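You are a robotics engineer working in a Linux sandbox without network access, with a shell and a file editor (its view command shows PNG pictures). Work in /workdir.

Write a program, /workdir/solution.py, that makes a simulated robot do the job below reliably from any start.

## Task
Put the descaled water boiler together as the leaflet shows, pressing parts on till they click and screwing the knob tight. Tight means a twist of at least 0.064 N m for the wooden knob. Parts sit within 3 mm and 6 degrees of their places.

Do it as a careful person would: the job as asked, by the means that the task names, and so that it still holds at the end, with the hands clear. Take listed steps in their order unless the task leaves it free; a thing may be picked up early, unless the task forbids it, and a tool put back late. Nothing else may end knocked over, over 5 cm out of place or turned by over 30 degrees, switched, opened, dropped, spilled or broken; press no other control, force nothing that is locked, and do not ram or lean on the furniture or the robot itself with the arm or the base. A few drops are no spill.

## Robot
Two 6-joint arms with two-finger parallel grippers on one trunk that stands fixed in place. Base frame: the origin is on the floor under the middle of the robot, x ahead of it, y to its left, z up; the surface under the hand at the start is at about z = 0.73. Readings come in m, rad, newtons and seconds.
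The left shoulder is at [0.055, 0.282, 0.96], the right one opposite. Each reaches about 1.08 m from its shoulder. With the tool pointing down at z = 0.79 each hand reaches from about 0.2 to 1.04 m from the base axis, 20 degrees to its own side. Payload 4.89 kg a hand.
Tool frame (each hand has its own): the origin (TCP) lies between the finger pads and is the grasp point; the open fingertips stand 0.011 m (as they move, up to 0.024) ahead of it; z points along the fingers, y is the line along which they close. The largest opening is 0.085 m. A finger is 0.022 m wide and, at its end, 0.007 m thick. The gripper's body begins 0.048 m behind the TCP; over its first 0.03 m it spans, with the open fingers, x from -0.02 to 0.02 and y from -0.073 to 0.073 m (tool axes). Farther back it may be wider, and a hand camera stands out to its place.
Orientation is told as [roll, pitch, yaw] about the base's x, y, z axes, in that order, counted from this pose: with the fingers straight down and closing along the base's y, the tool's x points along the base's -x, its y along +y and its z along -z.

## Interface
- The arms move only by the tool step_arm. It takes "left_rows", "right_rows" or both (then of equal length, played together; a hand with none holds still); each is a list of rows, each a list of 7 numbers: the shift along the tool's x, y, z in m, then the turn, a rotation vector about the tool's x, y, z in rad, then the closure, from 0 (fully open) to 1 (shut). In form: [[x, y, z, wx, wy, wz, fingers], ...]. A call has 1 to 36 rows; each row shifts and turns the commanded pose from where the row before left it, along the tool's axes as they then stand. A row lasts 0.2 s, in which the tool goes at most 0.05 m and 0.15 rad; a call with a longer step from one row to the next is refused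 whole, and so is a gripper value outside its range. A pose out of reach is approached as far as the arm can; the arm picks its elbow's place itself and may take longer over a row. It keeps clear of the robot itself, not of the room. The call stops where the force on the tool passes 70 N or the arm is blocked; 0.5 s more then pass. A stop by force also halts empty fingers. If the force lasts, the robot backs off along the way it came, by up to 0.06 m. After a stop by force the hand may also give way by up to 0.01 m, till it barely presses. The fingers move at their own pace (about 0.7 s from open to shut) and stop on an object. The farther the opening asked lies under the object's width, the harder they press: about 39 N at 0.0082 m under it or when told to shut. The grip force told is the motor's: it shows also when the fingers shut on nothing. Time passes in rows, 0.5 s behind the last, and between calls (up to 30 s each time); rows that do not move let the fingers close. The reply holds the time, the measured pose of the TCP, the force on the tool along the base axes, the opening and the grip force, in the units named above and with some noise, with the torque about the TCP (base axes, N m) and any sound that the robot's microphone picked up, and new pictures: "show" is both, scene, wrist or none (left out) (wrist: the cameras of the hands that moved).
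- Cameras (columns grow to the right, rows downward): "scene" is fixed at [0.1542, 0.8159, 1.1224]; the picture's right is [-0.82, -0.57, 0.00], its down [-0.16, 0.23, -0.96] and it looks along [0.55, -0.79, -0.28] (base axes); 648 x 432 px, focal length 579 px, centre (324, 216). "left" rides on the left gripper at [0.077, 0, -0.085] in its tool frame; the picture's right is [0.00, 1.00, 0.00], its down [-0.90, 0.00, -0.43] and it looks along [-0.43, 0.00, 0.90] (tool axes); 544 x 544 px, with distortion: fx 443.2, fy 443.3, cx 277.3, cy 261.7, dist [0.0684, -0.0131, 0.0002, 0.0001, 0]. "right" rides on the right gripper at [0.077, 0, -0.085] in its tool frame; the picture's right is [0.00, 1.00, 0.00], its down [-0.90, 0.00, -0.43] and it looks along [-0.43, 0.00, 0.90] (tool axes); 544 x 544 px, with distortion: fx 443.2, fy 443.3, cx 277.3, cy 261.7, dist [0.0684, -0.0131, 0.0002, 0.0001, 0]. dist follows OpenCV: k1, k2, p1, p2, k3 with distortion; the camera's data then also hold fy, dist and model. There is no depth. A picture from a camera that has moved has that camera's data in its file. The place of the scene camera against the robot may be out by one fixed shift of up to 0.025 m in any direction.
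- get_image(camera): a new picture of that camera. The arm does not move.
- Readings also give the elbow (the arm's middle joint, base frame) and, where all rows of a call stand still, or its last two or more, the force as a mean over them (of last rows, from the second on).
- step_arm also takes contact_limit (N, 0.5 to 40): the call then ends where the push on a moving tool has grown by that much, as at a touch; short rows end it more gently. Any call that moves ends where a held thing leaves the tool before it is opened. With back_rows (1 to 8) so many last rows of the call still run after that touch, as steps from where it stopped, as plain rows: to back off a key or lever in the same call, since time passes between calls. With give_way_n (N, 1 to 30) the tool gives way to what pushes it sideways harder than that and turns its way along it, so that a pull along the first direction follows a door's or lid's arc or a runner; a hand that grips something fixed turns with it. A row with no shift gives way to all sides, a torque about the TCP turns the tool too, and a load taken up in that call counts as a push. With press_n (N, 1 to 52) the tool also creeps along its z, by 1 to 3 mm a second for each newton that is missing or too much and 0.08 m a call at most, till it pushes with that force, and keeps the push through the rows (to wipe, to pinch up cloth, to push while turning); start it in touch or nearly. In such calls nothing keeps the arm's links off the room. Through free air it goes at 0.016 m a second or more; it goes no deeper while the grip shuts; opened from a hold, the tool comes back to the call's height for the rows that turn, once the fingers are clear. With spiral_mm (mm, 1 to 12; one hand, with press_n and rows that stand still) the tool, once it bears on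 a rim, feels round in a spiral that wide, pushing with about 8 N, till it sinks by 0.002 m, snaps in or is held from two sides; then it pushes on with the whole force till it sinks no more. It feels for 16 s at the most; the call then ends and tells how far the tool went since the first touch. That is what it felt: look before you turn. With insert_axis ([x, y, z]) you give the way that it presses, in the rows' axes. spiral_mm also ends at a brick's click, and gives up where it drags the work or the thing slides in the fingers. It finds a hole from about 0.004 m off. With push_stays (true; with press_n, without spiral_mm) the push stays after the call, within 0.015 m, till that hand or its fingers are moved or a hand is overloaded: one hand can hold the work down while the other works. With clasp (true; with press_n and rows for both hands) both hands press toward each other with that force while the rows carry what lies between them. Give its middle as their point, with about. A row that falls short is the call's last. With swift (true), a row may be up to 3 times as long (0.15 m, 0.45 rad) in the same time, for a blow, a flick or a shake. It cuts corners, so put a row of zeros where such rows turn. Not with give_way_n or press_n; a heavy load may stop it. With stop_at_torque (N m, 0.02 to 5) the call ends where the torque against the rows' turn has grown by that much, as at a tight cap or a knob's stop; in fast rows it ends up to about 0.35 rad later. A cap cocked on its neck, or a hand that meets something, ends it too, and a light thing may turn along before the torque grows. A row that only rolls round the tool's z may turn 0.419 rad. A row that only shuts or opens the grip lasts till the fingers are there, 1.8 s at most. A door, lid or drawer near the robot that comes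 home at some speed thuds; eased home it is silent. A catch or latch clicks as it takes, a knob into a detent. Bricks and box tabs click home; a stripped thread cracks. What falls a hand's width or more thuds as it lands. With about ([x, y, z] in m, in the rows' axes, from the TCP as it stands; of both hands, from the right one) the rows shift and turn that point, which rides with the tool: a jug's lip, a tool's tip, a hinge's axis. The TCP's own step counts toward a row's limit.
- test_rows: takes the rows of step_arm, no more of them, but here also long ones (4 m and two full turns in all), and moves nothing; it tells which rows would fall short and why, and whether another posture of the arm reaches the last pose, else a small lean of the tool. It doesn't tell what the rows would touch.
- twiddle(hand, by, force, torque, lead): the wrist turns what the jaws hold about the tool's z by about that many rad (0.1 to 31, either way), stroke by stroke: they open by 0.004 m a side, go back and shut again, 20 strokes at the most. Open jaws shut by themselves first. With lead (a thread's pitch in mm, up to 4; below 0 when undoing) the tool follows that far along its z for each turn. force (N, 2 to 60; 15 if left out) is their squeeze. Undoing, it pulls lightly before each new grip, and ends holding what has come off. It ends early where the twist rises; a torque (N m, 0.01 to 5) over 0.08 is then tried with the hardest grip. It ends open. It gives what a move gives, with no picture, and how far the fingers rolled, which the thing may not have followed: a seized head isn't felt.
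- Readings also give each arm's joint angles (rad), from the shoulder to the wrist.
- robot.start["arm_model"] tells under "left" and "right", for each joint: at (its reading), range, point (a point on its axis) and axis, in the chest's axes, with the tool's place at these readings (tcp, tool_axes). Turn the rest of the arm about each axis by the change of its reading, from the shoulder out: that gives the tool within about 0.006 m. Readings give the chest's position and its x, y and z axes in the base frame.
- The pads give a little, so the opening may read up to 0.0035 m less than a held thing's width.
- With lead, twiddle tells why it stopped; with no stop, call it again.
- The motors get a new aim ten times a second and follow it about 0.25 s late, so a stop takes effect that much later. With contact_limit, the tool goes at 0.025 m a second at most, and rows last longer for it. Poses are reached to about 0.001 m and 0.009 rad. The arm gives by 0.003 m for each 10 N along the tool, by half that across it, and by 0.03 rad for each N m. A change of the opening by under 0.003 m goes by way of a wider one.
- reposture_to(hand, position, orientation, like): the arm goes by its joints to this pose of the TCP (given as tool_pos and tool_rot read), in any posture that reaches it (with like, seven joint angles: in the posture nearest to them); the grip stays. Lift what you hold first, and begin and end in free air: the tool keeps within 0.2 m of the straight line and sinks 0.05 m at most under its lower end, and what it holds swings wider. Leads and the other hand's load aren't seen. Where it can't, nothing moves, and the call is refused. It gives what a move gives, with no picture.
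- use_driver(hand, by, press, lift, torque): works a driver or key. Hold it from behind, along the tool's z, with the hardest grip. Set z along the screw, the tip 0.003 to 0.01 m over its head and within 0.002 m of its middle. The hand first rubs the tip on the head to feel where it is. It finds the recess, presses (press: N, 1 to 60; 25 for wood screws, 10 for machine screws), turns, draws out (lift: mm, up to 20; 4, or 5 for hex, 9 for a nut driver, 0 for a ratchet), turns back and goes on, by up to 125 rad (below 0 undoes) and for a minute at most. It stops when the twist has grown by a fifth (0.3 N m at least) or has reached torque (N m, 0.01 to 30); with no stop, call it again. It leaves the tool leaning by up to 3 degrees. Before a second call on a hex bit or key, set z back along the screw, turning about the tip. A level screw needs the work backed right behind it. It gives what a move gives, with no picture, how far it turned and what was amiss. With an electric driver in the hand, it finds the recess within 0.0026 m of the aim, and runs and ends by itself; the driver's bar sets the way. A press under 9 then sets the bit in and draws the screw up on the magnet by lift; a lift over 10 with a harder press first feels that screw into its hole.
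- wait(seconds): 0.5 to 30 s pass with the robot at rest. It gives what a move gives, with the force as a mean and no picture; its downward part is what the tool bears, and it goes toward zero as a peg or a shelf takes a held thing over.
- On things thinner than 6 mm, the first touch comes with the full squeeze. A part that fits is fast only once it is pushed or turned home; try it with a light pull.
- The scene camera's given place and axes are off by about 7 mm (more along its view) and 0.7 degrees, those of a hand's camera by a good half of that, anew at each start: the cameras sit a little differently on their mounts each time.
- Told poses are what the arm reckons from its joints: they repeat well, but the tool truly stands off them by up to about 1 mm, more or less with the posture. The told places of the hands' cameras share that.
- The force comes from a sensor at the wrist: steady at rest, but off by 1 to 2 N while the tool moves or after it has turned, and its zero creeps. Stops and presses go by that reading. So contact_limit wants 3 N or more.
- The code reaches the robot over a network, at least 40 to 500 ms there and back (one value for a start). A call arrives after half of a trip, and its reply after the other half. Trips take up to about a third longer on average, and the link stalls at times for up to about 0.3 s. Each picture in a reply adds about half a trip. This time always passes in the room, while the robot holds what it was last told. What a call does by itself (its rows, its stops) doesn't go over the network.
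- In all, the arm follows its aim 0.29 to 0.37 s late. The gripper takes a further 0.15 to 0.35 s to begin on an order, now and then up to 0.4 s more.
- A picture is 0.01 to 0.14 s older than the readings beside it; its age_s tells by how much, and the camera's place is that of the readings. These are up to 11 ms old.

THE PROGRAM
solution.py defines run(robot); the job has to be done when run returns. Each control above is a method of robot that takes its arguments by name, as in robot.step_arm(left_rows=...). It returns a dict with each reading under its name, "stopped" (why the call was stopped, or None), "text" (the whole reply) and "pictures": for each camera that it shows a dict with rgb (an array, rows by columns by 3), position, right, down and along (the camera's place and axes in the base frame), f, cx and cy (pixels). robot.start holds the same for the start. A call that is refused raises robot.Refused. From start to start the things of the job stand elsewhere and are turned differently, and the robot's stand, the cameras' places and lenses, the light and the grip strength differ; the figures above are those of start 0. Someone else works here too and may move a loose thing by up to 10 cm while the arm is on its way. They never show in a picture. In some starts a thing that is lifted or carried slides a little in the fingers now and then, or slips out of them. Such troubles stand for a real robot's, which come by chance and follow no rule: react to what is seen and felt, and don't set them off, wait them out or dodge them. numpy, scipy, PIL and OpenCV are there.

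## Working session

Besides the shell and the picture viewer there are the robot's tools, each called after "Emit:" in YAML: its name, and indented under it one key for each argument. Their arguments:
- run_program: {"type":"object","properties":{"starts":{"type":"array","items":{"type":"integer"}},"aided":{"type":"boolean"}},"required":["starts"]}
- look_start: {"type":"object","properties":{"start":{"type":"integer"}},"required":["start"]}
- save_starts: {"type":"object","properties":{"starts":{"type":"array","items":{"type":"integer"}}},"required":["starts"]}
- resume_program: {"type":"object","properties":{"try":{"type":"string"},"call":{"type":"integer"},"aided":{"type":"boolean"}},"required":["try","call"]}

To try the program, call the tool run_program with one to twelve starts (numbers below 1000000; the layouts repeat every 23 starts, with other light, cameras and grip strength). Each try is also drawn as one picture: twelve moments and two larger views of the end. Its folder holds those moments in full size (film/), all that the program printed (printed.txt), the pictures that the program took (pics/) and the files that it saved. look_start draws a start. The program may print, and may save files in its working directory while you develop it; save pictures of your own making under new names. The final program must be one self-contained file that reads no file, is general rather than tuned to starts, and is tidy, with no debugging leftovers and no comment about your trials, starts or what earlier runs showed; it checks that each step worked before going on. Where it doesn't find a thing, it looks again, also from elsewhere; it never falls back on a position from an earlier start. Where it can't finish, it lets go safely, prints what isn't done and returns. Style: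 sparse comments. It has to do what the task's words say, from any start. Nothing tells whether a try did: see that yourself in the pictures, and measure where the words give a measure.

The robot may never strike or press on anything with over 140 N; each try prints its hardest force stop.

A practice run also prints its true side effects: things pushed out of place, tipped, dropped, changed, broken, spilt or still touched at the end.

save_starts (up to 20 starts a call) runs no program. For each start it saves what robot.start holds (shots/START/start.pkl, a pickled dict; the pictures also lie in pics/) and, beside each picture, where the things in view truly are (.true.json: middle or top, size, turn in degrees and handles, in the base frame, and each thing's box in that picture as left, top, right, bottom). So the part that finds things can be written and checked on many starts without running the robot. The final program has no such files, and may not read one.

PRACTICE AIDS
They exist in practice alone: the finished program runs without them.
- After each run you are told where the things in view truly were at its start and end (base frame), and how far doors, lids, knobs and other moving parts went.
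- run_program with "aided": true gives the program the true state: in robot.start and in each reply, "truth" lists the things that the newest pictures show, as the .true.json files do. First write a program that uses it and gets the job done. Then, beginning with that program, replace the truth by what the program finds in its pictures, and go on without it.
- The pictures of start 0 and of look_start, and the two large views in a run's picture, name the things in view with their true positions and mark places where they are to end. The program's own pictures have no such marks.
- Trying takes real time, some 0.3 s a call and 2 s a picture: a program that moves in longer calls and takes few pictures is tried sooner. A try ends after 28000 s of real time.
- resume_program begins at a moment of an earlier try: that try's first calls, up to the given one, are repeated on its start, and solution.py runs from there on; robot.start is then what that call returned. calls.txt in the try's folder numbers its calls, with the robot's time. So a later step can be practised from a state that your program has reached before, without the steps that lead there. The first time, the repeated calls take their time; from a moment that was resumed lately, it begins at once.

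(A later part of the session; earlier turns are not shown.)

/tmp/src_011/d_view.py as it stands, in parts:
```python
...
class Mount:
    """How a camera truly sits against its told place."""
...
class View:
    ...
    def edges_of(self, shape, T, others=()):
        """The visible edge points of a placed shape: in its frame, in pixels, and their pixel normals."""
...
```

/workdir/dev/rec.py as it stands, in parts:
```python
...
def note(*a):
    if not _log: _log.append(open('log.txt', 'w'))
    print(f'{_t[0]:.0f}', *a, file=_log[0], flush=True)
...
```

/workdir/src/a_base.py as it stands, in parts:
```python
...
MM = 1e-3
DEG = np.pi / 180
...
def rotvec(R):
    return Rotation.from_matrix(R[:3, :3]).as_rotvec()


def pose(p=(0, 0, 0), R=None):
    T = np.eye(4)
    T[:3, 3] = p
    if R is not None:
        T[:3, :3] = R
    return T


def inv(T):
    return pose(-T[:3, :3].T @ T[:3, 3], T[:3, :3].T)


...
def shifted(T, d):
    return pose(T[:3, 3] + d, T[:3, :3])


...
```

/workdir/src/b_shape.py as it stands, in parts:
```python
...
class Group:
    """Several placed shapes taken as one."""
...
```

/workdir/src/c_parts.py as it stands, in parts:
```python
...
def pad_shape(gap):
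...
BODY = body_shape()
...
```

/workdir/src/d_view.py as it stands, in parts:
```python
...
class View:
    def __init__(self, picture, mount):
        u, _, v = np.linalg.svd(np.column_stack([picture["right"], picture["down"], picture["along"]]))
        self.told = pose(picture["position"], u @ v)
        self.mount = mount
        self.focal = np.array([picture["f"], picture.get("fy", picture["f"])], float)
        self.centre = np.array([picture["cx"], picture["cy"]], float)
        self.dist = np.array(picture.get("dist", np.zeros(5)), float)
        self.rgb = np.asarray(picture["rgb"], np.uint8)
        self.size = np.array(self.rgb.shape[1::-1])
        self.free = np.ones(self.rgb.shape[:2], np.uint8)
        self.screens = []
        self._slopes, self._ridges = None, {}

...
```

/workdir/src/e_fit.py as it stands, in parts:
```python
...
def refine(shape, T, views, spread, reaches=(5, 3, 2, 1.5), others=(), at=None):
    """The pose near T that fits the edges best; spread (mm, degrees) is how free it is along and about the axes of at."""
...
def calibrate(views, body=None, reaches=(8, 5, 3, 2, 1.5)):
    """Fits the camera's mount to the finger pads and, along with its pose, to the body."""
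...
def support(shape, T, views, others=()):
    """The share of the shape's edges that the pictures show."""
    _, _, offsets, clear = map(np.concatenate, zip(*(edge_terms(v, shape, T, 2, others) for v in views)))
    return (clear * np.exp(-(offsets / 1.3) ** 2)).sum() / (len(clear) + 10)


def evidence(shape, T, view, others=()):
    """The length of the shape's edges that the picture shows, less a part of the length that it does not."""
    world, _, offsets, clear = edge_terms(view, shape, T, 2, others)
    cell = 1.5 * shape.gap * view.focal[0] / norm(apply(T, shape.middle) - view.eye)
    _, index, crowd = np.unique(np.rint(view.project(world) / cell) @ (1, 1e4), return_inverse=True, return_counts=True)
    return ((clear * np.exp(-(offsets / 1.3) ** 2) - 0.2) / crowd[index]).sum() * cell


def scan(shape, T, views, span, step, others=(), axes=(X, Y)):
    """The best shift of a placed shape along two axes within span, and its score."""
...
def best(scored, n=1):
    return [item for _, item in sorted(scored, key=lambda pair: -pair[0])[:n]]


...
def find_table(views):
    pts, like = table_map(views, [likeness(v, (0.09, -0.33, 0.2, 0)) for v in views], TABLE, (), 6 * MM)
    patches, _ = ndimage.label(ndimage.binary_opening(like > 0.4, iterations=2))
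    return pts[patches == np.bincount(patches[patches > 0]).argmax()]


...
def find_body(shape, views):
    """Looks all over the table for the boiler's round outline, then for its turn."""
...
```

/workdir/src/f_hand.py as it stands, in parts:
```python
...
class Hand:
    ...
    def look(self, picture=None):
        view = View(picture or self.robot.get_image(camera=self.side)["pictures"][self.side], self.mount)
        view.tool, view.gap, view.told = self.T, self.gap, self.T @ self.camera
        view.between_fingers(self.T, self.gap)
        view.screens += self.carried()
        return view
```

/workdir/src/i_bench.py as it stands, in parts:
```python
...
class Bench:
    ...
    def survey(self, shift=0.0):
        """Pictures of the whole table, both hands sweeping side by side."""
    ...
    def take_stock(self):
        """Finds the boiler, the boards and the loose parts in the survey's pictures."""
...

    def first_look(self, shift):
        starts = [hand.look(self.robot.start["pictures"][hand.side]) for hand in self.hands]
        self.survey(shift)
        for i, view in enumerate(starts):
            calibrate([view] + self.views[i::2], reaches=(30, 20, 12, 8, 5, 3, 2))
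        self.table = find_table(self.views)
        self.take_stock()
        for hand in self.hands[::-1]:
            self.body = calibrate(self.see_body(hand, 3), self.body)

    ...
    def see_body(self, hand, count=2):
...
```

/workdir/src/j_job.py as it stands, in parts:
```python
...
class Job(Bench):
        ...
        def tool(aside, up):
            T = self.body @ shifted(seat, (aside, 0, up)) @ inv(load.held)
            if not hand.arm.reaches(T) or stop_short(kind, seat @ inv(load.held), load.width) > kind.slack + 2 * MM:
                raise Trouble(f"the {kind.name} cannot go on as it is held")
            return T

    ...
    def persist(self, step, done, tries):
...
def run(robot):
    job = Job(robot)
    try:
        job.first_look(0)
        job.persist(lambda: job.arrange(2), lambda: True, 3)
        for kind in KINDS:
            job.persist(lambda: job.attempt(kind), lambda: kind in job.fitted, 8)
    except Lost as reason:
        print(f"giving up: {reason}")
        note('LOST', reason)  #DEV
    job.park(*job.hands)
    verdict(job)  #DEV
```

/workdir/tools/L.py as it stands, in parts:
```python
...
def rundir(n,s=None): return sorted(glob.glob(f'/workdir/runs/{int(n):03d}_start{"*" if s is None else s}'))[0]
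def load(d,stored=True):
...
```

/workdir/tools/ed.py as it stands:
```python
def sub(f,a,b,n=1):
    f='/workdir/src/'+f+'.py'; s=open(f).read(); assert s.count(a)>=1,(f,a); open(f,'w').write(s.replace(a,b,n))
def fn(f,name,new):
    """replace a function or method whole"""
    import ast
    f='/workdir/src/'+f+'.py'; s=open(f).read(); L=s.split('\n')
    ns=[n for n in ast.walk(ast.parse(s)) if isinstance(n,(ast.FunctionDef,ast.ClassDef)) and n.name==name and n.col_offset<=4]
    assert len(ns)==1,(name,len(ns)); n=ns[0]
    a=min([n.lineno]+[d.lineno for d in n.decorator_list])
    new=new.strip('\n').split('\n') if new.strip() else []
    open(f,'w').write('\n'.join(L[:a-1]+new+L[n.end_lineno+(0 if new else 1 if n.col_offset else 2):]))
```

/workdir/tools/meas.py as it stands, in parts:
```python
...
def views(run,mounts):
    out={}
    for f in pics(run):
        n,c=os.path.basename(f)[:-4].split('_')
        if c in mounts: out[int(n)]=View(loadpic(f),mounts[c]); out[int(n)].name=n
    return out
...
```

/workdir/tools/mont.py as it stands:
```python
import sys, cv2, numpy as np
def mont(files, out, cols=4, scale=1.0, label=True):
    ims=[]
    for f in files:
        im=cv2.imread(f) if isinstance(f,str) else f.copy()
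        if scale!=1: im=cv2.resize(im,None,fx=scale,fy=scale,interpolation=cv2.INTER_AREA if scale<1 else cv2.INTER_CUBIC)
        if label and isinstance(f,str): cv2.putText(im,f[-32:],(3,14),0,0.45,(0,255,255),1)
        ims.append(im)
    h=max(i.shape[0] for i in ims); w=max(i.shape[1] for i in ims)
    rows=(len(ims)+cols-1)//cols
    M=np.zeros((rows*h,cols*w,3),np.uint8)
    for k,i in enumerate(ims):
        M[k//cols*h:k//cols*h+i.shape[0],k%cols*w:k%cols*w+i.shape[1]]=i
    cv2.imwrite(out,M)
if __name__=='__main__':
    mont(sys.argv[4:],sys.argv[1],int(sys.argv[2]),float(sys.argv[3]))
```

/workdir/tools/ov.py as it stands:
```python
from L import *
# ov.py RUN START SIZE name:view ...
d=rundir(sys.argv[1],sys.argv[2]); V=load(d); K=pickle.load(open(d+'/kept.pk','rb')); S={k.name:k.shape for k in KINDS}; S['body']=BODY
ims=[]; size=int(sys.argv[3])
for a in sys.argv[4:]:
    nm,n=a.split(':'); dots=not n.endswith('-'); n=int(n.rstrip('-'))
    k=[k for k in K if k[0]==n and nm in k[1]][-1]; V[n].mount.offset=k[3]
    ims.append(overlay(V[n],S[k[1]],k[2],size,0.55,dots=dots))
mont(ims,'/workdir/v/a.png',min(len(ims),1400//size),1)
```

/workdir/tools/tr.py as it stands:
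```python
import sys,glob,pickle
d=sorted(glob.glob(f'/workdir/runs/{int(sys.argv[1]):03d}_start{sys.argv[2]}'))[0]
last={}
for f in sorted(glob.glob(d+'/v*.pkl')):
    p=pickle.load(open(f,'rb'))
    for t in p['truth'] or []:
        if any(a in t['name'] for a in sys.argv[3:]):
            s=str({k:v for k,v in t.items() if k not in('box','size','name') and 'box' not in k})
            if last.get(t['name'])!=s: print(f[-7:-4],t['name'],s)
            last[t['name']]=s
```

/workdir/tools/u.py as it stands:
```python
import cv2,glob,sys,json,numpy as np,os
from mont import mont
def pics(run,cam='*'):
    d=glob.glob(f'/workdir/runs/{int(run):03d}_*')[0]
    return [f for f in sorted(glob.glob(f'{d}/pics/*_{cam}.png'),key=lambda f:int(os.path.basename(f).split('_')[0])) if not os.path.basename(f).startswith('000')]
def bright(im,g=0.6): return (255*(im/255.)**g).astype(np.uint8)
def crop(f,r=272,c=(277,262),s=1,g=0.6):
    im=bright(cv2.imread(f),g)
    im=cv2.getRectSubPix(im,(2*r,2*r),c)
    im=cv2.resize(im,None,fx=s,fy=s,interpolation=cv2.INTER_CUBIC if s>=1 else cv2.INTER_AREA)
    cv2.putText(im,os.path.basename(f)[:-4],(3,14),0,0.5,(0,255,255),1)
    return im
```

View /workdir/v/a.png

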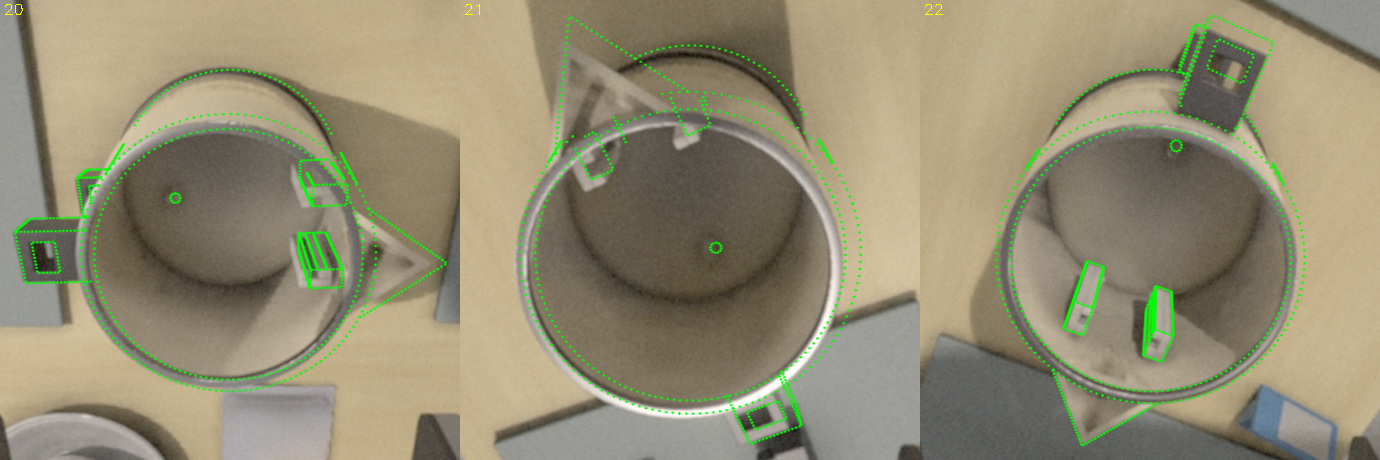

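```bash
cd /workdir/tools && cat > t12.py <<'EOF'
from L import *
ims=[]
for s,n in ((23,20),(31,20),(29,23),(33,23)):
    V=load(rundir(20,s)); v=V[n]; v.screens=[]
    pts,uv,_=v.edges_of(pad_shape(v.gap),v.tool); print(v.side,v.gap,v.focal,v.centre,v.dist, v.size)
    im=cv2.resize(bright(v.rgb[...,::-1],0.5),None,fx=2.5,fy=2.5,interpolation=cv2.INTER_CUBIC)
    for p in uv: cv2.circle(im,tuple(np.int32((p*2.5+0.75)*16)),10,(0,255,0),-1,cv2.LINE_AA,4)
    ims.append(np.hstack([im[760:1260,20:370],im[760:1260,-350:]]))
cv2.imwrite('/workdir/v/a.png',np.vstack([np.hstack(ims[:2]),np.hstack(ims[2:])]))
EOF
python3 t12.py
```

```text
right 0.0853 [443.2 443.3] [277.3 261.7] [ 0.0684 -0.0131  0.0002  0.0001  0.    ] [544 544]
right 0.0851 [443.2 443.3] [277.3 261.7] [ 0.0684 -0.0131  0.0002  0.0001  0.    ] [544 544]
left 0.0853 [443.2 443.3] [277.3 261.7] [ 0.0684 -0.0131  0.0002  0.0001  0.    ] [544 544]
left 0.0851 [443.2 443.3] [277.3 261.7] [ 0.0684 -0.0131  0.0002  0.0001  0.    ] [544 544]
```

View /workdir/v/a.png

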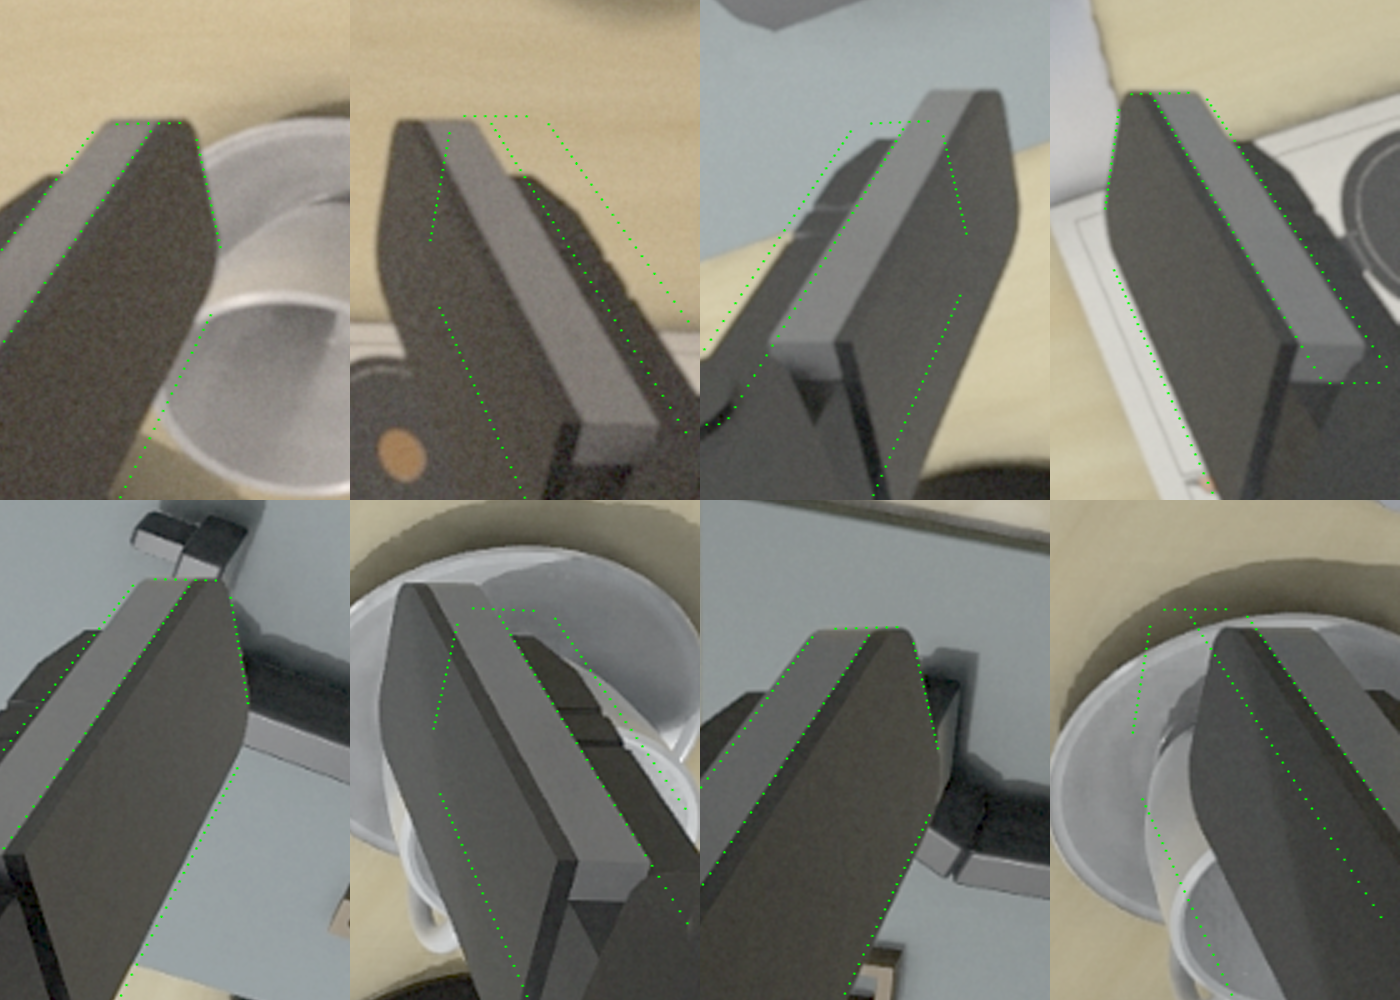

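```bash
cd /workdir/tools && python3 - <<'EOF'
from ed import *
fn('e_fit','slides','''
def find_mount(views):
    """Finds where the camera sits from the finger pads, which all its pictures show alike."""
    view = views[0]
    still = View({**view.picture, "rgb": np.median([v.rgb for v in views], 0)}, Mount())
    still.told, pads, axes = view.told, pad_shape(view.gap), view.told[:3, :3].T
    tries = [scan(pads, shifted(view.tool, depth * MM * axes[2]), [still], 0.015, 0.5 * MM, axes=axes[:2])
             for depth in range(-16, 17)]
    fits = [refine(pads, T, [still], (2, 2, 2, 0.3, 0.3, 0.3), at=view.told) for T in best(tries, 6)]
    T, = best([(support(pads, T, [still]), T) for T in fits])
    note('pads', round(support(pads, T, [still]), 2))  #DEV
    view.mount.offset = inv(view.told) @ view.tool @ inv(T) @ view.told
    calibrate(views, reaches=(3, 2, 1.5))
''')
fn('e_fit','evidence','')
sub('d_view','''        self.mount = mount
''','''        self.picture, self.mount = picture, mount
''')
fn('i_bench','first_look','''
    def first_look(self):
        self.survey()
        for i in (0, 1):
            find_mount(self.views[i::2])
        self.table = find_table(self.views)
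        self.take_stock()
        for hand in self.hands[::-1]:
            self.body = calibrate(self.see_body(hand, 3), self.body)
''')
sub('j_job','job.first_look(0)','job.persist(job.first_look, lambda: True, 3)')
EOF
cat > t12.py <<'EOF'
from L import *
import L
N=[]; L.note=lambda *a: N.append(a[1])
f=lambda o: f"{(o[:3,3]/MM).round(1)} {(rotvec(o)/DEG).round(2)}"
for s in (23,25,27,28,29,31,32,33):
    V=load(rundir(20,s),False); t=time.time()
    for i in (0,1): find_mount(V[2+i:20:2])
    a=[f(V[2+i].mount.offset) for i in (1,0)]
    sc,B=find_body(Group([(BODY,pose())]),V[2:20]); out=[]
    for side in ('right','left'):
        C=[v for v in V[20:26] if v.side==side and v.tool[2,3]<1.07]
        if len(C)<2: continue
        B=refine(BODY,B,C,(2,2,.01,.01,.01,1.5),(8,5,3,2,1.5)); s0=support(BODY,B,C); B=calibrate(C,B); out+=[round(s0,2),round(support(BODY,B,C),2),f(C[0].mount.offset)]
    print(s,np.array(N[-2:]),round(sc,2),*a,'\n   ',*out)
N.clear(); O=[]
for s in range(40):
    st=pickle.load(open(f'/workdir/shots/{s}/start.pkl','rb'))
    class R: start=st
    for side in ('left','right'):
        h=Hand(R,side); v=h.look(st['pictures'][side]); find_mount([v]); O.append(np.r_[h.mount.offset[:3,3]/MM,rotvec(h.mount.offset)/DEG])
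print(np.sort(N)); print(np.mean(O,0),np.std(O,0),abs(np.array(O)).max(0))
EOF
python3 t12.py
```

```text
23 [0.86 0.8 ] 0.58 [ 6.3 -2.   0.4] [ 0.23  0.   -0.04] [-1.2  0.2  1.6] [ 0.24  0.04 -0.57] 
    0.55 0.67 [ 6.1 -2.4  0.6] [-0.02  0.06 -0.05]
25 [0.8  0.92] 0.6 [-0.2  1.7 -5.4] [-0.12  0.25 -0.11] [ 0.7 -1.1  0.9] [0.21 0.14 0.11] 
    0.64 0.67 [-0.3  1.6 -5.4] [-0.15  0.29 -0.09] 0.66 0.68 [ 0.7 -1.1  0.9] [0.26 0.16 0.1 ]
27 [0.86 0.75] 0.68 [-1.4 -2.5 -6.2] [ 0.7  -0.06 -0.05] [-3.6 -0.5 -6.8] [0.22 0.09 0.  ] 
    0.57 0.64 [-1.3 -2.6 -6.2] [ 0.61 -0.11 -0.05] 0.72 0.74 [-3.7 -0.6 -6.7] [ 0.15  0.13 -0.03]
28 [0.92 0.91] 0.6 [-0.1  1.4 11.4] [0.22 0.43 0.21] [ 0.7 -0.7 -3.6] [-0.16  0.25 -0.14] 
    0.65 0.72 [-0.3  1.5 11.4] [0.27 0.5  0.22] 0.63 0.74 [ 0.9 -0.9 -3.5] [-0.29  0.2  -0.1 ]
29 [0.92 0.93] 0.77 [-2.  -6.2 -1.9] [-0.09  0.13  0.23] [ 4.9 -0.  -3.5] [-0.32 -0.09 -0.31] 
    0.63 0.73 [-2.1 -6.5 -1.7] [-0.29  0.19  0.19] 0.73 0.75 [ 4.9 -0.2 -3.4] [-0.4  -0.12 -0.29]
31 [0.84 0.83] 0.61 [ -1.    0.3 -16.4] [ 0.25 -0.04 -0.05] [-0.1  4.1 -3. ] [ 0.06 -0.1  -0.26] 
    0.51 0.69 [ -0.5  -0.2 -16.3] [-0.02 -0.22  0.03]
32 [0.76 0.91] 0.62 [ 3.8  0.  -1.5] [-0.05  0.02 -0.17] [-0.5  0.9 -3.8] [ 0.2   0.02 -0.1 ] 
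    0.69 0.73 [ 3.7 -0.1 -1.4] [-0.14  0.08 -0.14] 0.45 0.66 [-0.3  0.3 -3.6] [-0.14 -0.03 -0.07]
33 [0.87 0.85] 0.61 [-5.   1.6  0.4] [0.01 0.06 0.18] [-2.2  2.1 13.6] [0.16 0.03 0.1 ] 
    0.43 0.69 [-4.9  1.   0.6] [-0.34 -0.01  0.11] 0.66 0.72 [-2.1  2.1 13.7] [ 0.19 -0.01  0.08]
[0.73 0.73 0.74 0.76 0.77 0.77 0.78 0.78 0.79 0.79 0.8  0.8  0.8  0.8  0.8  0.8  0.81 0.81 0.81 0.81 0.82 0.82 0.82 0.83 0.83 0.83 0.83 0.84 0.84 0.84 0.85 0.85 0.85 0.85 0.85 0.85 0.85 0.85 0.85
 0.86 0.86 0.86 0.86 0.86 0.86 0.86 0.86 0.87 0.87 0.87 0.87 0.87 0.87 0.88 0.88 0.88 0.88 0.88 0.88 0.89 0.89 0.89 0.89 0.89 0.9  0.9  0.91 0.91 0.91 0.91 0.91 0.91 0.91 0.91 0.92 0.92 0.92 0.92
 0.92 0.93]
[ 0.0455  0.4033 -0.695   0.0228  0.0116  0.0101] [2.5446 2.5534 5.3046 0.0418 0.0833 0.151 ] [ 6.2458  7.1961 16.226   0.1216  0.226   0.3696]
```

```bash
cd /workdir && for s in 25 27 32; do echo == $s; W=150 ./lg 20 $s | grep "probe\|spiral\|push\|thread\|twi\|arrange\|TROUB\|detour" | cut -c1-120; done
```

```text
== 25
98 arrange left [0.7434 0.102  0.7297] 86.5 [0.7034 0.102  0.7297] -153.5 0.33
193 probe [0. 0.] [-0.4  0.1 32.9] short 33.6 
205 push 8 -0.1 
238 probe [0. 0.] [-0.3 -0.1  1.3] short 1.0 
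239 push 8 0.3 snap
292 probe [0. 0.] [-0.1 -0.  14.4] short 1.0 
297 probe [1.2 0. ] [ 1.6 -0.1 15.5] short 1.0 
301 probe [0.6 1. ] [ 1.1  1.5 16.1] short 1.0 
305 probe [0. 0.] [-0.4  0.3 14.3] short 1.0 
308 spiral [-0.2 -0.1 -0.3] snap
348 probe [0. 0.] [-0.2 -0.5  1.3] short 1.0 
360 push 8 0.6 snap
393 probe [0. 0.] [-0.1 -0.1  0.3] short 1.1 
404 push 8 -0.6 snap
443 probe [0. 0.] [ 0.2 -0.5  1. ] short 1.0 
445 push 8 1.0 
448 push 20 -0.2 snap
478 probe [0. 0.] [ 0.4 -0.   5.2] short 1.0 
483 thread 2 [ 4.6 -2.2 -2.9] [-0.7 -0.2  1.9]
492 probe [1.2 0. ] [0.7 0.7 6.7] short 1.0 
497 thread 2 [ 4.5 -2.  -3.4] [-0.7 -0.2  1.3]
501 twiddle [  2.7879   5.1631 196.2997]  12.497 
552 twiddle [  3.2879   4.7631 192.6997]  12.497 
605 twiddle [  3.5879   3.0631 195.8997] the twist at the wrist rose to the torque asked for 8.779 
660 twist [0.07, 0.07, 0.07] [-0.05, -0.04, -0.04] 
== 27
95 arrange right [0.6601 0.0278 0.7298] -91.7 [0.6318 0.0561 0.7298] -151.7 0.22
176 probe [0. 0.] [ 0.  0. 34.] short 34.6 
189 push 8 -0.1 
223 probe [0. 0.] [0.3 0.1 1.6] short 1.0 
225 push 8 0.7 snap
280 probe [0. 0.] [ 0.  -0.2 15. ] short 1.0 
284 probe [1.2 0. ] [ 1.4  0.5 16.1] short 1.0 
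288 probe [0.6 1. ] [ 1.1  1.7 16.5] short 1.0 
292 probe [0. 0.] [-0.5 -0.3 14.6] short 1.0 
296 spiral [-0.3 -0.  -0.1] snap
336 probe [0. 0.] [-0.4 -0.6  1.5] short 1.0 
348 push 8 0.7 snap
358 detour 2.53 [ 0.5456 -0.1929  0.738 ] -30.0
413 probe [0. 0.] [-0.2 -0.3  0.8] short 1.2 
424 push 8 -0.7 snap
461 probe [0. 0.] [-0.2  0.   1.1] short 1.0 
462 push 8 1.1 
465 push 20 -0.1 snap
496 probe [0. 0.] [0.  0.1 6. ] short 1.0 
502 thread 2 [ 6.1  1.3 -4.6] [-0.2 -0.2  0.1]
506 twiddle [  0.6336   0.7482 196.2001]  12.497 
559 twiddle [  0.4336   1.2482 193.7001]  12.497 
612 twiddle [  0.2336   0.9482 196.8001] the twist at the wrist rose to the torque asked for 10.315 
681 twist [0.15, 0.16, 0.16] [0.03, 0.04, 0.04] 
== 32
122 probe [0. 0.] [-0.4  0.2 35.6] short 34.7 
135 push 8 0.1 
169 probe [0. 0.] [ 0.  -0.3  1. ] short 1.0 
171 push 8 -2.2 snap
220 probe [0. 0.] [-0. -0. 17.] short 1.0 
224 probe [1.2 0. ] [ 0.7  0.3 17.5] short 1.0 
228 probe [0.6 1. ] [ 0.3  0.9 17.2] short 1.0 
231 probe [-0.6  1. ] [-0.8  1.  17.5] short 1.0 
235 probe [-1.2  0. ] [-2.2 -0.1 15.5] short 1.0 
240 spiral [-1.9 -1.   0.5] snap
395 probe [0. 0.] [ 0.  -0.6  3.4] short 3.0 
411 push 8 1.1 snap
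447 probe [0. 0.] [-0.7  0.   2. ] short 1.5 
458 push 8 0.2 snap
495 probe [0. 0.] [-0.1  0.3  1.3] short 1.0 
496 push 8 1.0 
499 push 20 0.1 snap
528 probe [0. 0.] [ 0.7 -0.5  5.9] short 1.0 
534 thread 2 [ 1.2 -3.6 -8.2] [-0.4 -0.1  0.1]
538 twiddle [  0.32     0.9843 195.3991]  12.497 
591 twiddle [ -0.48     0.6843 193.6991]  12.497 
645 twiddle [ -0.38    -0.5157 196.7991] the twist at the wrist rose to the torque asked for 10.455 
712 twist [-0.02, -0.01, 0.0] [-0.1, -0.1, -0.11] 
720 twist [0.02, 0.02, 0.01] [-0.1, -0.11, -0.11] 
```

```bash
cd /workdir && python3 tools/tr.py 20 25 body | cut -c1-120; W=150 ./lg 20 25 | sed -n '4,8p'; echo; W=130 ./lg 20 28 | grep -v "hover\|direct\|plan\|twi" | cut -c1-130 | awk '/probe/{n++; if(n>2) next} !/probe/{n=0} 1' | head -90
```

```text
002 water boiler body {'centre': [0.743, 0.103, 0.8], 'yaw': 87.0, 'tilt': 0, 'foot_top_z': [0.73, 0.87]}
027 water boiler body {'centre': [0.697, 0.108, 0.8], 'yaw': -153.0, 'tilt': 0, 'foot_top_z': [0.73, 0.87]}
038 water boiler body {'centre': [0.698, 0.108, 0.8], 'yaw': -153.0, 'tilt': 0, 'foot_top_z': [0.73, 0.87]}
98 awkward 9.44
98 arrange left [0.7434 0.102  0.7297] 86.5 [0.7034 0.102  0.7297] -153.5 0.33
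106 body 26 0.64 [0.  0.2] -0.0
133 body 27 0.68 [-5.3  6.1] 0.6
142 close scale filter 29 [(0.42, 0.4), (0.42, 0.3), (0.41, 0.4), (0.3, 0.0)] 1 [0.6535 0.4979 0.7331] [135.8  68.8  -0. ] TRUTH [-1.8  1.6 -0.5] tilt

0 boards ['[ 0.6545 -0.3523  0.73  ] -6.5', '[0.6344 0.1972 0.73  ] 0.8'] body 0.6 [ 0.6899 -0.0757  0.73  ] 42.3
60 body 20 0.66 [ 1.4 -0.9] 0.4
84 body 23 0.64 [-0.6  1. ] 0.1
84 awkward 6.82
84 arrange right [ 0.6907 -0.0758  0.7302] 42.7 [ 0.6007 -0.0758  0.7302] 12.7 0.34
99 body 26 0.6 [ 0.6 -1.1] -0.0
122 body 27 0.18 [10.7 13.4] 12.2
127 boards ['[0.635  0.1965 0.73  ] 0.7', '[ 0.6544 -0.3519  0.73  ] -6.6'] body 0.63 [ 0.6306 -0.0491  0.73  ] 48.5
179 body 47 0.65 [ 0.3 -0.6] -0.0
185 boards ['[0.6347 0.1969 0.73  ] 0.9', '[ 0.6544 -0.3508  0.73  ] -6.5'] body 0.61 [ 0.6304 -0.049   0.73  ] 48.9
232 boards ['[ 0.6545 -0.352   0.73  ] -6.6', '[0.6347 0.1972 0.73  ] 0.8'] body 0.63 [ 0.6307 -0.0491  0.73  ] 48.3
289 close scale filter 85 [(0.53, 0.3), (0.31, 0.4), (0.29, 0.4), (0.28, 0.0)] 1 [0.6073 0.3573 0.7356] [174.5  72.8  10.9] TRUTH 
308 in hand 88 0.43 [ 0.1 -0.3 -0.1] [ 0.1 -0.8 -0.2] TRUTH [ 0.3 -0.6 -0.1] tilt 0.6/0
308 body 88 0.73 [-1.1  0. ] 0.2
311 in hand 89 0.34 [-0.1 -0.1 -0.1] [ 0.   0.1 -0.1] TRUTH [ 0.4 -0.2  0.2] tilt 0.2/0
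311 body 89 0.67 [ 0.1 -0.2] -0.1
316 probe [0. 0.] [ 0.1 -0.7 43.8] short 34.9 
319 probe [1.2 0. ] [ 1.2  0.2 46.2] short 34.9 
328 spiral [-0.7  1.1 30.7] 
337 body 90 0.64 [-0.5 -1.5] 1.1
337 sits 90 0.58 [0.  0.1 1. ]
345 push 8 -0.4 
353 close steam tube 91 [(0.89, 1.0), (0.83, 1.0), (0.31, 0.0), (0.26, -0.0)] 1 [0.5665 0.1059 0.7385] 0.0 TRUTH [ 0.5 -0.1  1. ] 
376 in hand 94 0.75 [0.  0.  0.2] [ 0.  -0.7 -0. ] TRUTH [ 1.1 -0.9  0.9] tilt 0.8/1
376 body 94 0.66 [ 0.9 -1. ] 0.1
382 in hand 95 0.71 [-0. -0.  0.] [-0.  0. -0.] TRUTH [ 1.1 -0.8 -0.1] tilt 0.1/0
382 body 95 0.47 [-0.1 -0.1] -0.2
388 probe [0. 0.] [-0.1  0.5  0.6] short 1.0 snap
398 close handle 96 [(0.62, 0.0), (0.59, 0.0), (0.57, 0.0), (0.52, 0.0)] 1 [ 0.5814 -0.1893  0.7501] [ -6.8  90.  -90. ] TRUTH [ 0
398 detour 4.11 [ 0.4807 -0.2117  0.75  ] [  0.  90. -90.]
398 awkward 6.45
398 arrange right [ 0.63   -0.0519  0.73  ] 49.5 [ 0.63   -0.0519  0.73  ] 19.5 0.47
408 body 98 0.59 [ 0.1 -0.1] 0.1
429 body 99 0.66 [-1.1  7.8] -0.4
438 close handle 101 [(0.61, 0.0), (0.59, 0.0), (0.55, 0.0), (0.54, 0.0)] 1 [ 0.5804 -0.1901  0.7503] [ -6.5  90.  -90. ] TRUTH [ 
454 in hand 104 0.45 [ 0.1  0.1 -0.1] [-0.1  0.2  0.1] TRUTH [ 0.5 -1.6  0.4] tilt 0.1/0
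466 aside 105 0.76 [-0.   0.3  0.6] [ 0.2 -0.1  0. ] TRUTH [ 0.  -0.8  1.3] tilt 0.1/0
466 body 105 0.74 [-0.7  1. ] -0.1
468 aside 106 0.74 [-0.3  0.  -0.1] [ 0.2 -0.   0.1] TRUTH [ 0.5 -0.2  0.3] tilt 0.1/0
468 body 106 0.73 [0.1 0.6] 0.0
476 probe [0. 0.] [ 0.1 -0.5  1.9] short 1.0 
488 body 107 0.79 [ 0.7 -1.2] 0.1
488 sits 107 0.71 [ 0.1 -0.4  1.5]
495 push 8 -0.0 snap
505 close switch cover 108 [(0.51, 1.0), (0.47, 1.0), (0.34, 0.0), (0.32, -1.0)] 1 [ 0.6303 -0.3822  0.7376] 14.7 TRUTH [ 0.3 -1.2
526 in hand 111 0.44 [-0.6  0.   0.4] [-0.  -0.   0.1] TRUTH [ 0.3 -0.4 -0.8] tilt 0.3/0
526 body 111 0.55 [-0.7 -0.2] 0.2
529 in hand 112 0.48 [-0.2 -0.   0.4] [-0.  -0.1  0.1] TRUTH [ 0.7  0.5 -1.3] tilt 0.4/1
529 body 112 0.57 [0.2 0.1] 0.2
534 probe [0. 0.] [0.8 0.3 1.2] short 1.0 
540 body 113 0.74 [ 0.5 -0.1] -0.4
540 sits 113 0.7 [ 0.1 -0.1  3.3]
547 push 8 1.0 snap
558 close lamp lens 114 [(0.8, 1.0), (0.75, 1.0), (0.36, -1.0), (0.35, -1.0)] 1 [ 0.6304 -0.4662  0.7376] -0.0 TRUTH [ 0.4 -0.2 -0
573 in hand 117 0.56 [ 1.5 -0.4  0.4] [ 0.  -0.1 -0. ] TRUTH [-0.3 -1.1  1.2] tilt 0.2/0
573 body 117 0.72 [-0.1  0.4] 0.1
576 in hand 118 0.56 [-0.4  0.   0. ] [-0.  -0.1 -0. ] TRUTH [ 0.2 -1.9  0.6] tilt 0.2/0
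576 body 118 0.73 [ 0.2 -0.2] -0.1
580 probe [0. 0.] [ 0.2 -0.3  1.6] short 1.0 snap
599 close lid 119 [(0.81, 1.0), (0.75, 1.0)] 1 [0.6598 0.1438 0.7385] -0.0 TRUTH [-0.2 -0.2  0.8] tilt 0.0/0
613 in hand 122 0.35 [0.4 0.  0.9] [ 0.  -1.2  0. ] TRUTH [-1.2  0.5  2.7] tilt 1.1/0
613 body 122 0.57 [0.1 1.3] -0.3
616 in hand 123 0.57 [-0.5  0.1  1.9] [0.  1.1 0. ] TRUTH [-0.3  0.9  0.7] tilt 1.0/1
616 body 123 0.55 [-0.3 -0.3] 0.3
620 probe [0. 0.] [-0.3  0.1  3.8] short 1.0 
624 probe [1.2 0. ] [1.4 0.6 7.1] short 1.0 
630 push 8 2.3 
633 push 20 1.2 snap
643 close knob 124 [(0.75, 1.0), (0.72, 1.0), (0.36, 0.0), (0.34, -0.0)] 1 [0.5256 0.1465 0.738 ] 0.0 TRUTH [-0.4  0.5  0.3] tilt 
666 in hand 127 0.61 [-0. -0. -0.] [-0.   0.2 -0. ] TRUTH [ 0.3 -1.3 -0.2] tilt 0.1/0
666 body 127 0.67 [ 0.5 -1.2] 0.1
668 in hand 128 0.61 [-0.  0. -0.] [ 0.  0. -0.] TRUTH [ 1.  -1.2  0.4] tilt 0.1/0
668 body 128 0.63 [-0.   0.1] -0.0
672 probe [0. 0.] [-0.2 -0.2  6.4] short 1.0 
678 thread 2 [ 0.6 -1.8 -3.5] [0.2 0.5 1.7]
686 probe [1.2 0. ] [ 2.4 -0.5  7.5] short 1.0 
692 thread 2 [-0.3 -1.7 -3.1] [0.3 0.5 1.6]
699 probe [0.6 1. ] [1.2 1.4 8.7] short 1.0 
705 thread 2 [-0.2 -1.6 -2.9] [1.1 1.2 2. ]
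713 probe [-0.6  1. ] [-0.2  1.3  7.6] short 1.0 
718 thread 2 [ 0.  -2.2 -2.4] [-0.5  0.6  2.8]
726 probe [-1.2  0. ] [-2.   0.4  8.2] short 1.0 
732 thread 2 [ 0.  -1.9 -3. ] [-0.4 -1.1  2. ]
740 probe [-0.6 -1. ] [ 0.5 -1.5  7. ] short 1.0 
746 thread 2 [-0.2 -2.3 -3.3] [0.4 0.4 1.8]
754 probe [ 0.6 -1. ] [ 1.3 -0.9  7.5] short 1.0 
760 thread 2 [ 0.4 -2.1 -2.6] [0.6 0.9 1.5]
```

```bash
cd /workdir && W=160 ./lg 20 28 99 112; grep "spot scale" runs/020_start28/log.txt | awk '$6+0>0.5 || 1' | grep -v "^xx" | awk '{print}' | grep "0.5[5-9].* 0.3[4-8]" ; W=200 ./lg 20 25 | grep "close scale"; cd tools;  python3 ov.py 20 28 340 filter:85 filter:86; cp ../v/a.png ../v/b.png; python3 ov.py 20 25 340 filter:29 filter:30; python3 -c "
import cv2,numpy as np
cv2.imwrite('../v/a.png',np.hstack([cv2.imread('../v/b.png'),cv2.imread('../v/a.png')]))"; python3 tr.py 20 28 filter | head -3;  python3 tr.py 20 25 filter | head -3
```

```text
99    mv r 21  [ 0.6491 -0.0435  0.9491] err [ 0.   0.4 -0.1] 5 F [ 0.  1. -2.] gap 23.6  
99 body 26 0.6 [ 0.6 -1.1] -0.0
103    mv r 2 5 [ 0.6501 -0.0445  0.8795] err [0.4 0.4 0.3] 4 F [0. 0. 0.] gap 23.6  
104    mv r 1  [ 0.6497 -0.0446  0.8794] err [-0.2  0.2  0.1] 6 F [0. 0. 0.] gap 0.0  
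110    mv r 26 12 [ 0.5816 -0.0285  0.8883] err [ 0.4 -0.2 -0.8] 6 F [ 2. -0. -0.] gap 0.0  
112    mv r 4  [ 0.5824 -0.0278  0.8804] err [1.2 0.5 1.3] 4 F [ 2. -0.  2.] gap 0.0  
142 close scale filter 29 [(0.42, 0.4), (0.42, 0.3), (0.41, 0.4), (0.3, 0.0)] 1 [0.6535 0.4979 0.7331] [135.8  68.8  -0. ] TRUTH [-1.8  1.6 -0.5] tilt 68.8/78
154 close scale filter 31 [(0.44, 0.4), (0.41, 0.3), (0.28, 0.0), (0.26, 0.4)] 1 [0.6536 0.4982 0.7336] [135.9  68.8  -0. ] TRUTH [-1.7  1.8 -0.1] tilt 68.8/78
165 close scale filter 33 [(0.68, 0.2), (0.6, 0.3), (0.48, 0.4), (0.46, 0.4)] 1 [0.6553 0.4965 0.7391] [135.6  77.4  -1.3] TRUTH [0.2 0.5 0.3] tilt 77.4/78
002 scale filter {'centre': [0.573, 0.358, 0.737], 'yaw': -145.0, 'tilt': 73, 'foot_top_z': [0.712, 0.761]}
088 scale filter {'centre': [0.61, -0.071, 0.919], 'yaw': 51.0, 'tilt': 0, 'foot_top_z': [0.886, 0.952]}
089 scale filter {'centre': [0.609, -0.071, 0.875], 'yaw': 51.0, 'tilt': 0, 'foot_top_z': [0.842, 0.909]}
002 scale filter {'centre': [0.631, 0.52, 0.737], 'yaw': 135.0, 'tilt': 78, 'foot_top_z': [0.72, 0.755]}
036 scale filter {'centre': [0.726, 0.122, 0.916], 'yaw': -151.0, 'tilt': 1, 'foot_top_z': [0.883, 0.95]}
037 scale filter {'centre': [0.727, 0.122, 0.874], 'yaw': -152.0, 'tilt': 1, 'foot_top_z': [0.84, 0.907]}
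```

View /workdir/v/a.png

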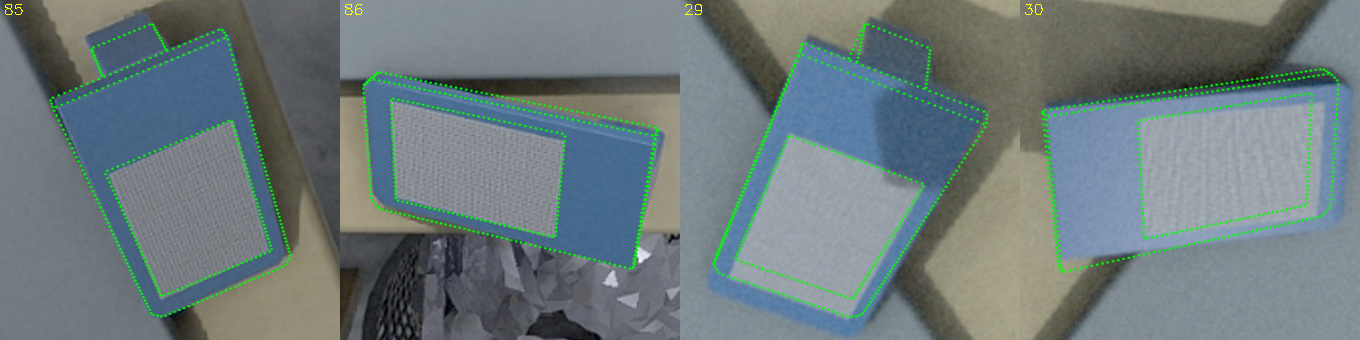

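```bash
cd /workdir && W=130 ./lg 20 28 409 424;  W=130 ./lg 20 25 107 126; W=130 ./lg 20 27 104 135 | grep -v close; grep -n "rim\|0\.149\|0\.052" dev/e*.py | head
```

```text
412    mv r 2 5 [ 0.6639 -0.0924  0.8793] err [0.3 0.  0.3] 1 F [-0.  0.  1.] gap 24.5  
413    mv r 1  [ 0.6641 -0.0926  0.8794] err [ 0.4 -0.2  0.3] 16 F [ 1. -1. -0.] gap 4.0  
419    mv r 26 12 [ 0.6401 -0.1038  0.889 ] err [ 1.2 -0.1  0. ] 17 F [ 1. -0. -4.] gap 3.7  
420    mv r 4  [ 0.6387 -0.1036  0.8795] err [-0.2  0.1  0.5] 6 F [-0. -1. -2.] gap 3.7  
422    mv r 1  [ 0.6388 -0.1031  0.8788] err [-0.   0.6 -0.4] 3 F [-0.  2.  2.] gap 24.5  
423    mv r 3  [ 0.6382 -0.1037  0.9143] err [-0.6 -0.3  0.3] 2 F [ 0. -0.  1.] gap 23.9  
110    mv l 2 5 [0.691  0.0967 0.8794] err [-0.3  0.5  0.7] 2 F [-1. -0.  0.] gap 23.9  
112    mv l 1  [0.6905 0.0967 0.8792] err [-0.7  0.3  0.2] 12 F [-1. -0.  0.] gap 4.0  
123    mv l 50 12 [0.7358 0.0593 0.8883] err [ 1.1 -0.7 -0.4] 5 F [-2.  1. -6.] gap 3.6  
124    mv l 4  [0.7354 0.0599 0.8792] err [ 0.7 -0.1  0.5] 6 F [-2.  1. -5.] gap 3.6  
126    mv l 1  [0.735  0.0602 0.8789] err [ 0.   0.2 -0. ] 7 F [-3.  2. -3.] gap 24.3  
109    mv r 24  [0.6094 0.0382 0.948 ] err [ 0.8 -0.3 -0.8] 4 F [ 4. -0.  1.] gap 23.7  
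109 body 26 0.68 [0.6 0.3] -0.1
113    mv r 2 5 [0.61   0.0384 0.8786] err [ 0.8 -0.6 -0.2] 4 F [-0.  1.  0.] gap 23.7  
115    mv r 1  [0.6093 0.0389 0.8786] err [-0.2  0.2 -0.1] 12 F [-2.  1.  0.] gap 4.4  
121    mv r 27 12 [0.6166 0.1056 0.8887] err [ 0.6 -0.8 -0.1] 10 F [-3. -0. -6.] gap 3.7  
123    mv r 4  [0.6163 0.1065 0.8788] err [ 0.3  0.1 -0. ] 5 F [-4. -0. -4.] gap 3.7  
124    mv r 1  [0.6166 0.1061 0.8786] err [ 0.5 -0.3 -0.2] 3 F [-3. -2. -0.] gap 23.9  
126    mv r 3  [0.6159 0.1062 0.9138] err [-0.4 -0.1  0.1] 1 F [-3.  0. -1.] gap 23.9  
128    mv r 5  [0.6329 0.0561 0.9802] err [0.1 0.1 0.2] 5 F [-4. -0. -0.] gap 85.1  
132    mv r 17  [0.6331 0.0564 0.9799] err [ 0.3  0.4 -0.1] 6 F [-10.   0.  -1.] gap 85.1  
132 body 27 0.65 [ 3.  -7.7] 0.9
dev/e5.py:9:        G = B @ pose([0, -0.0525, 0.125 + finger_tip(0.004)], DOWN)
```

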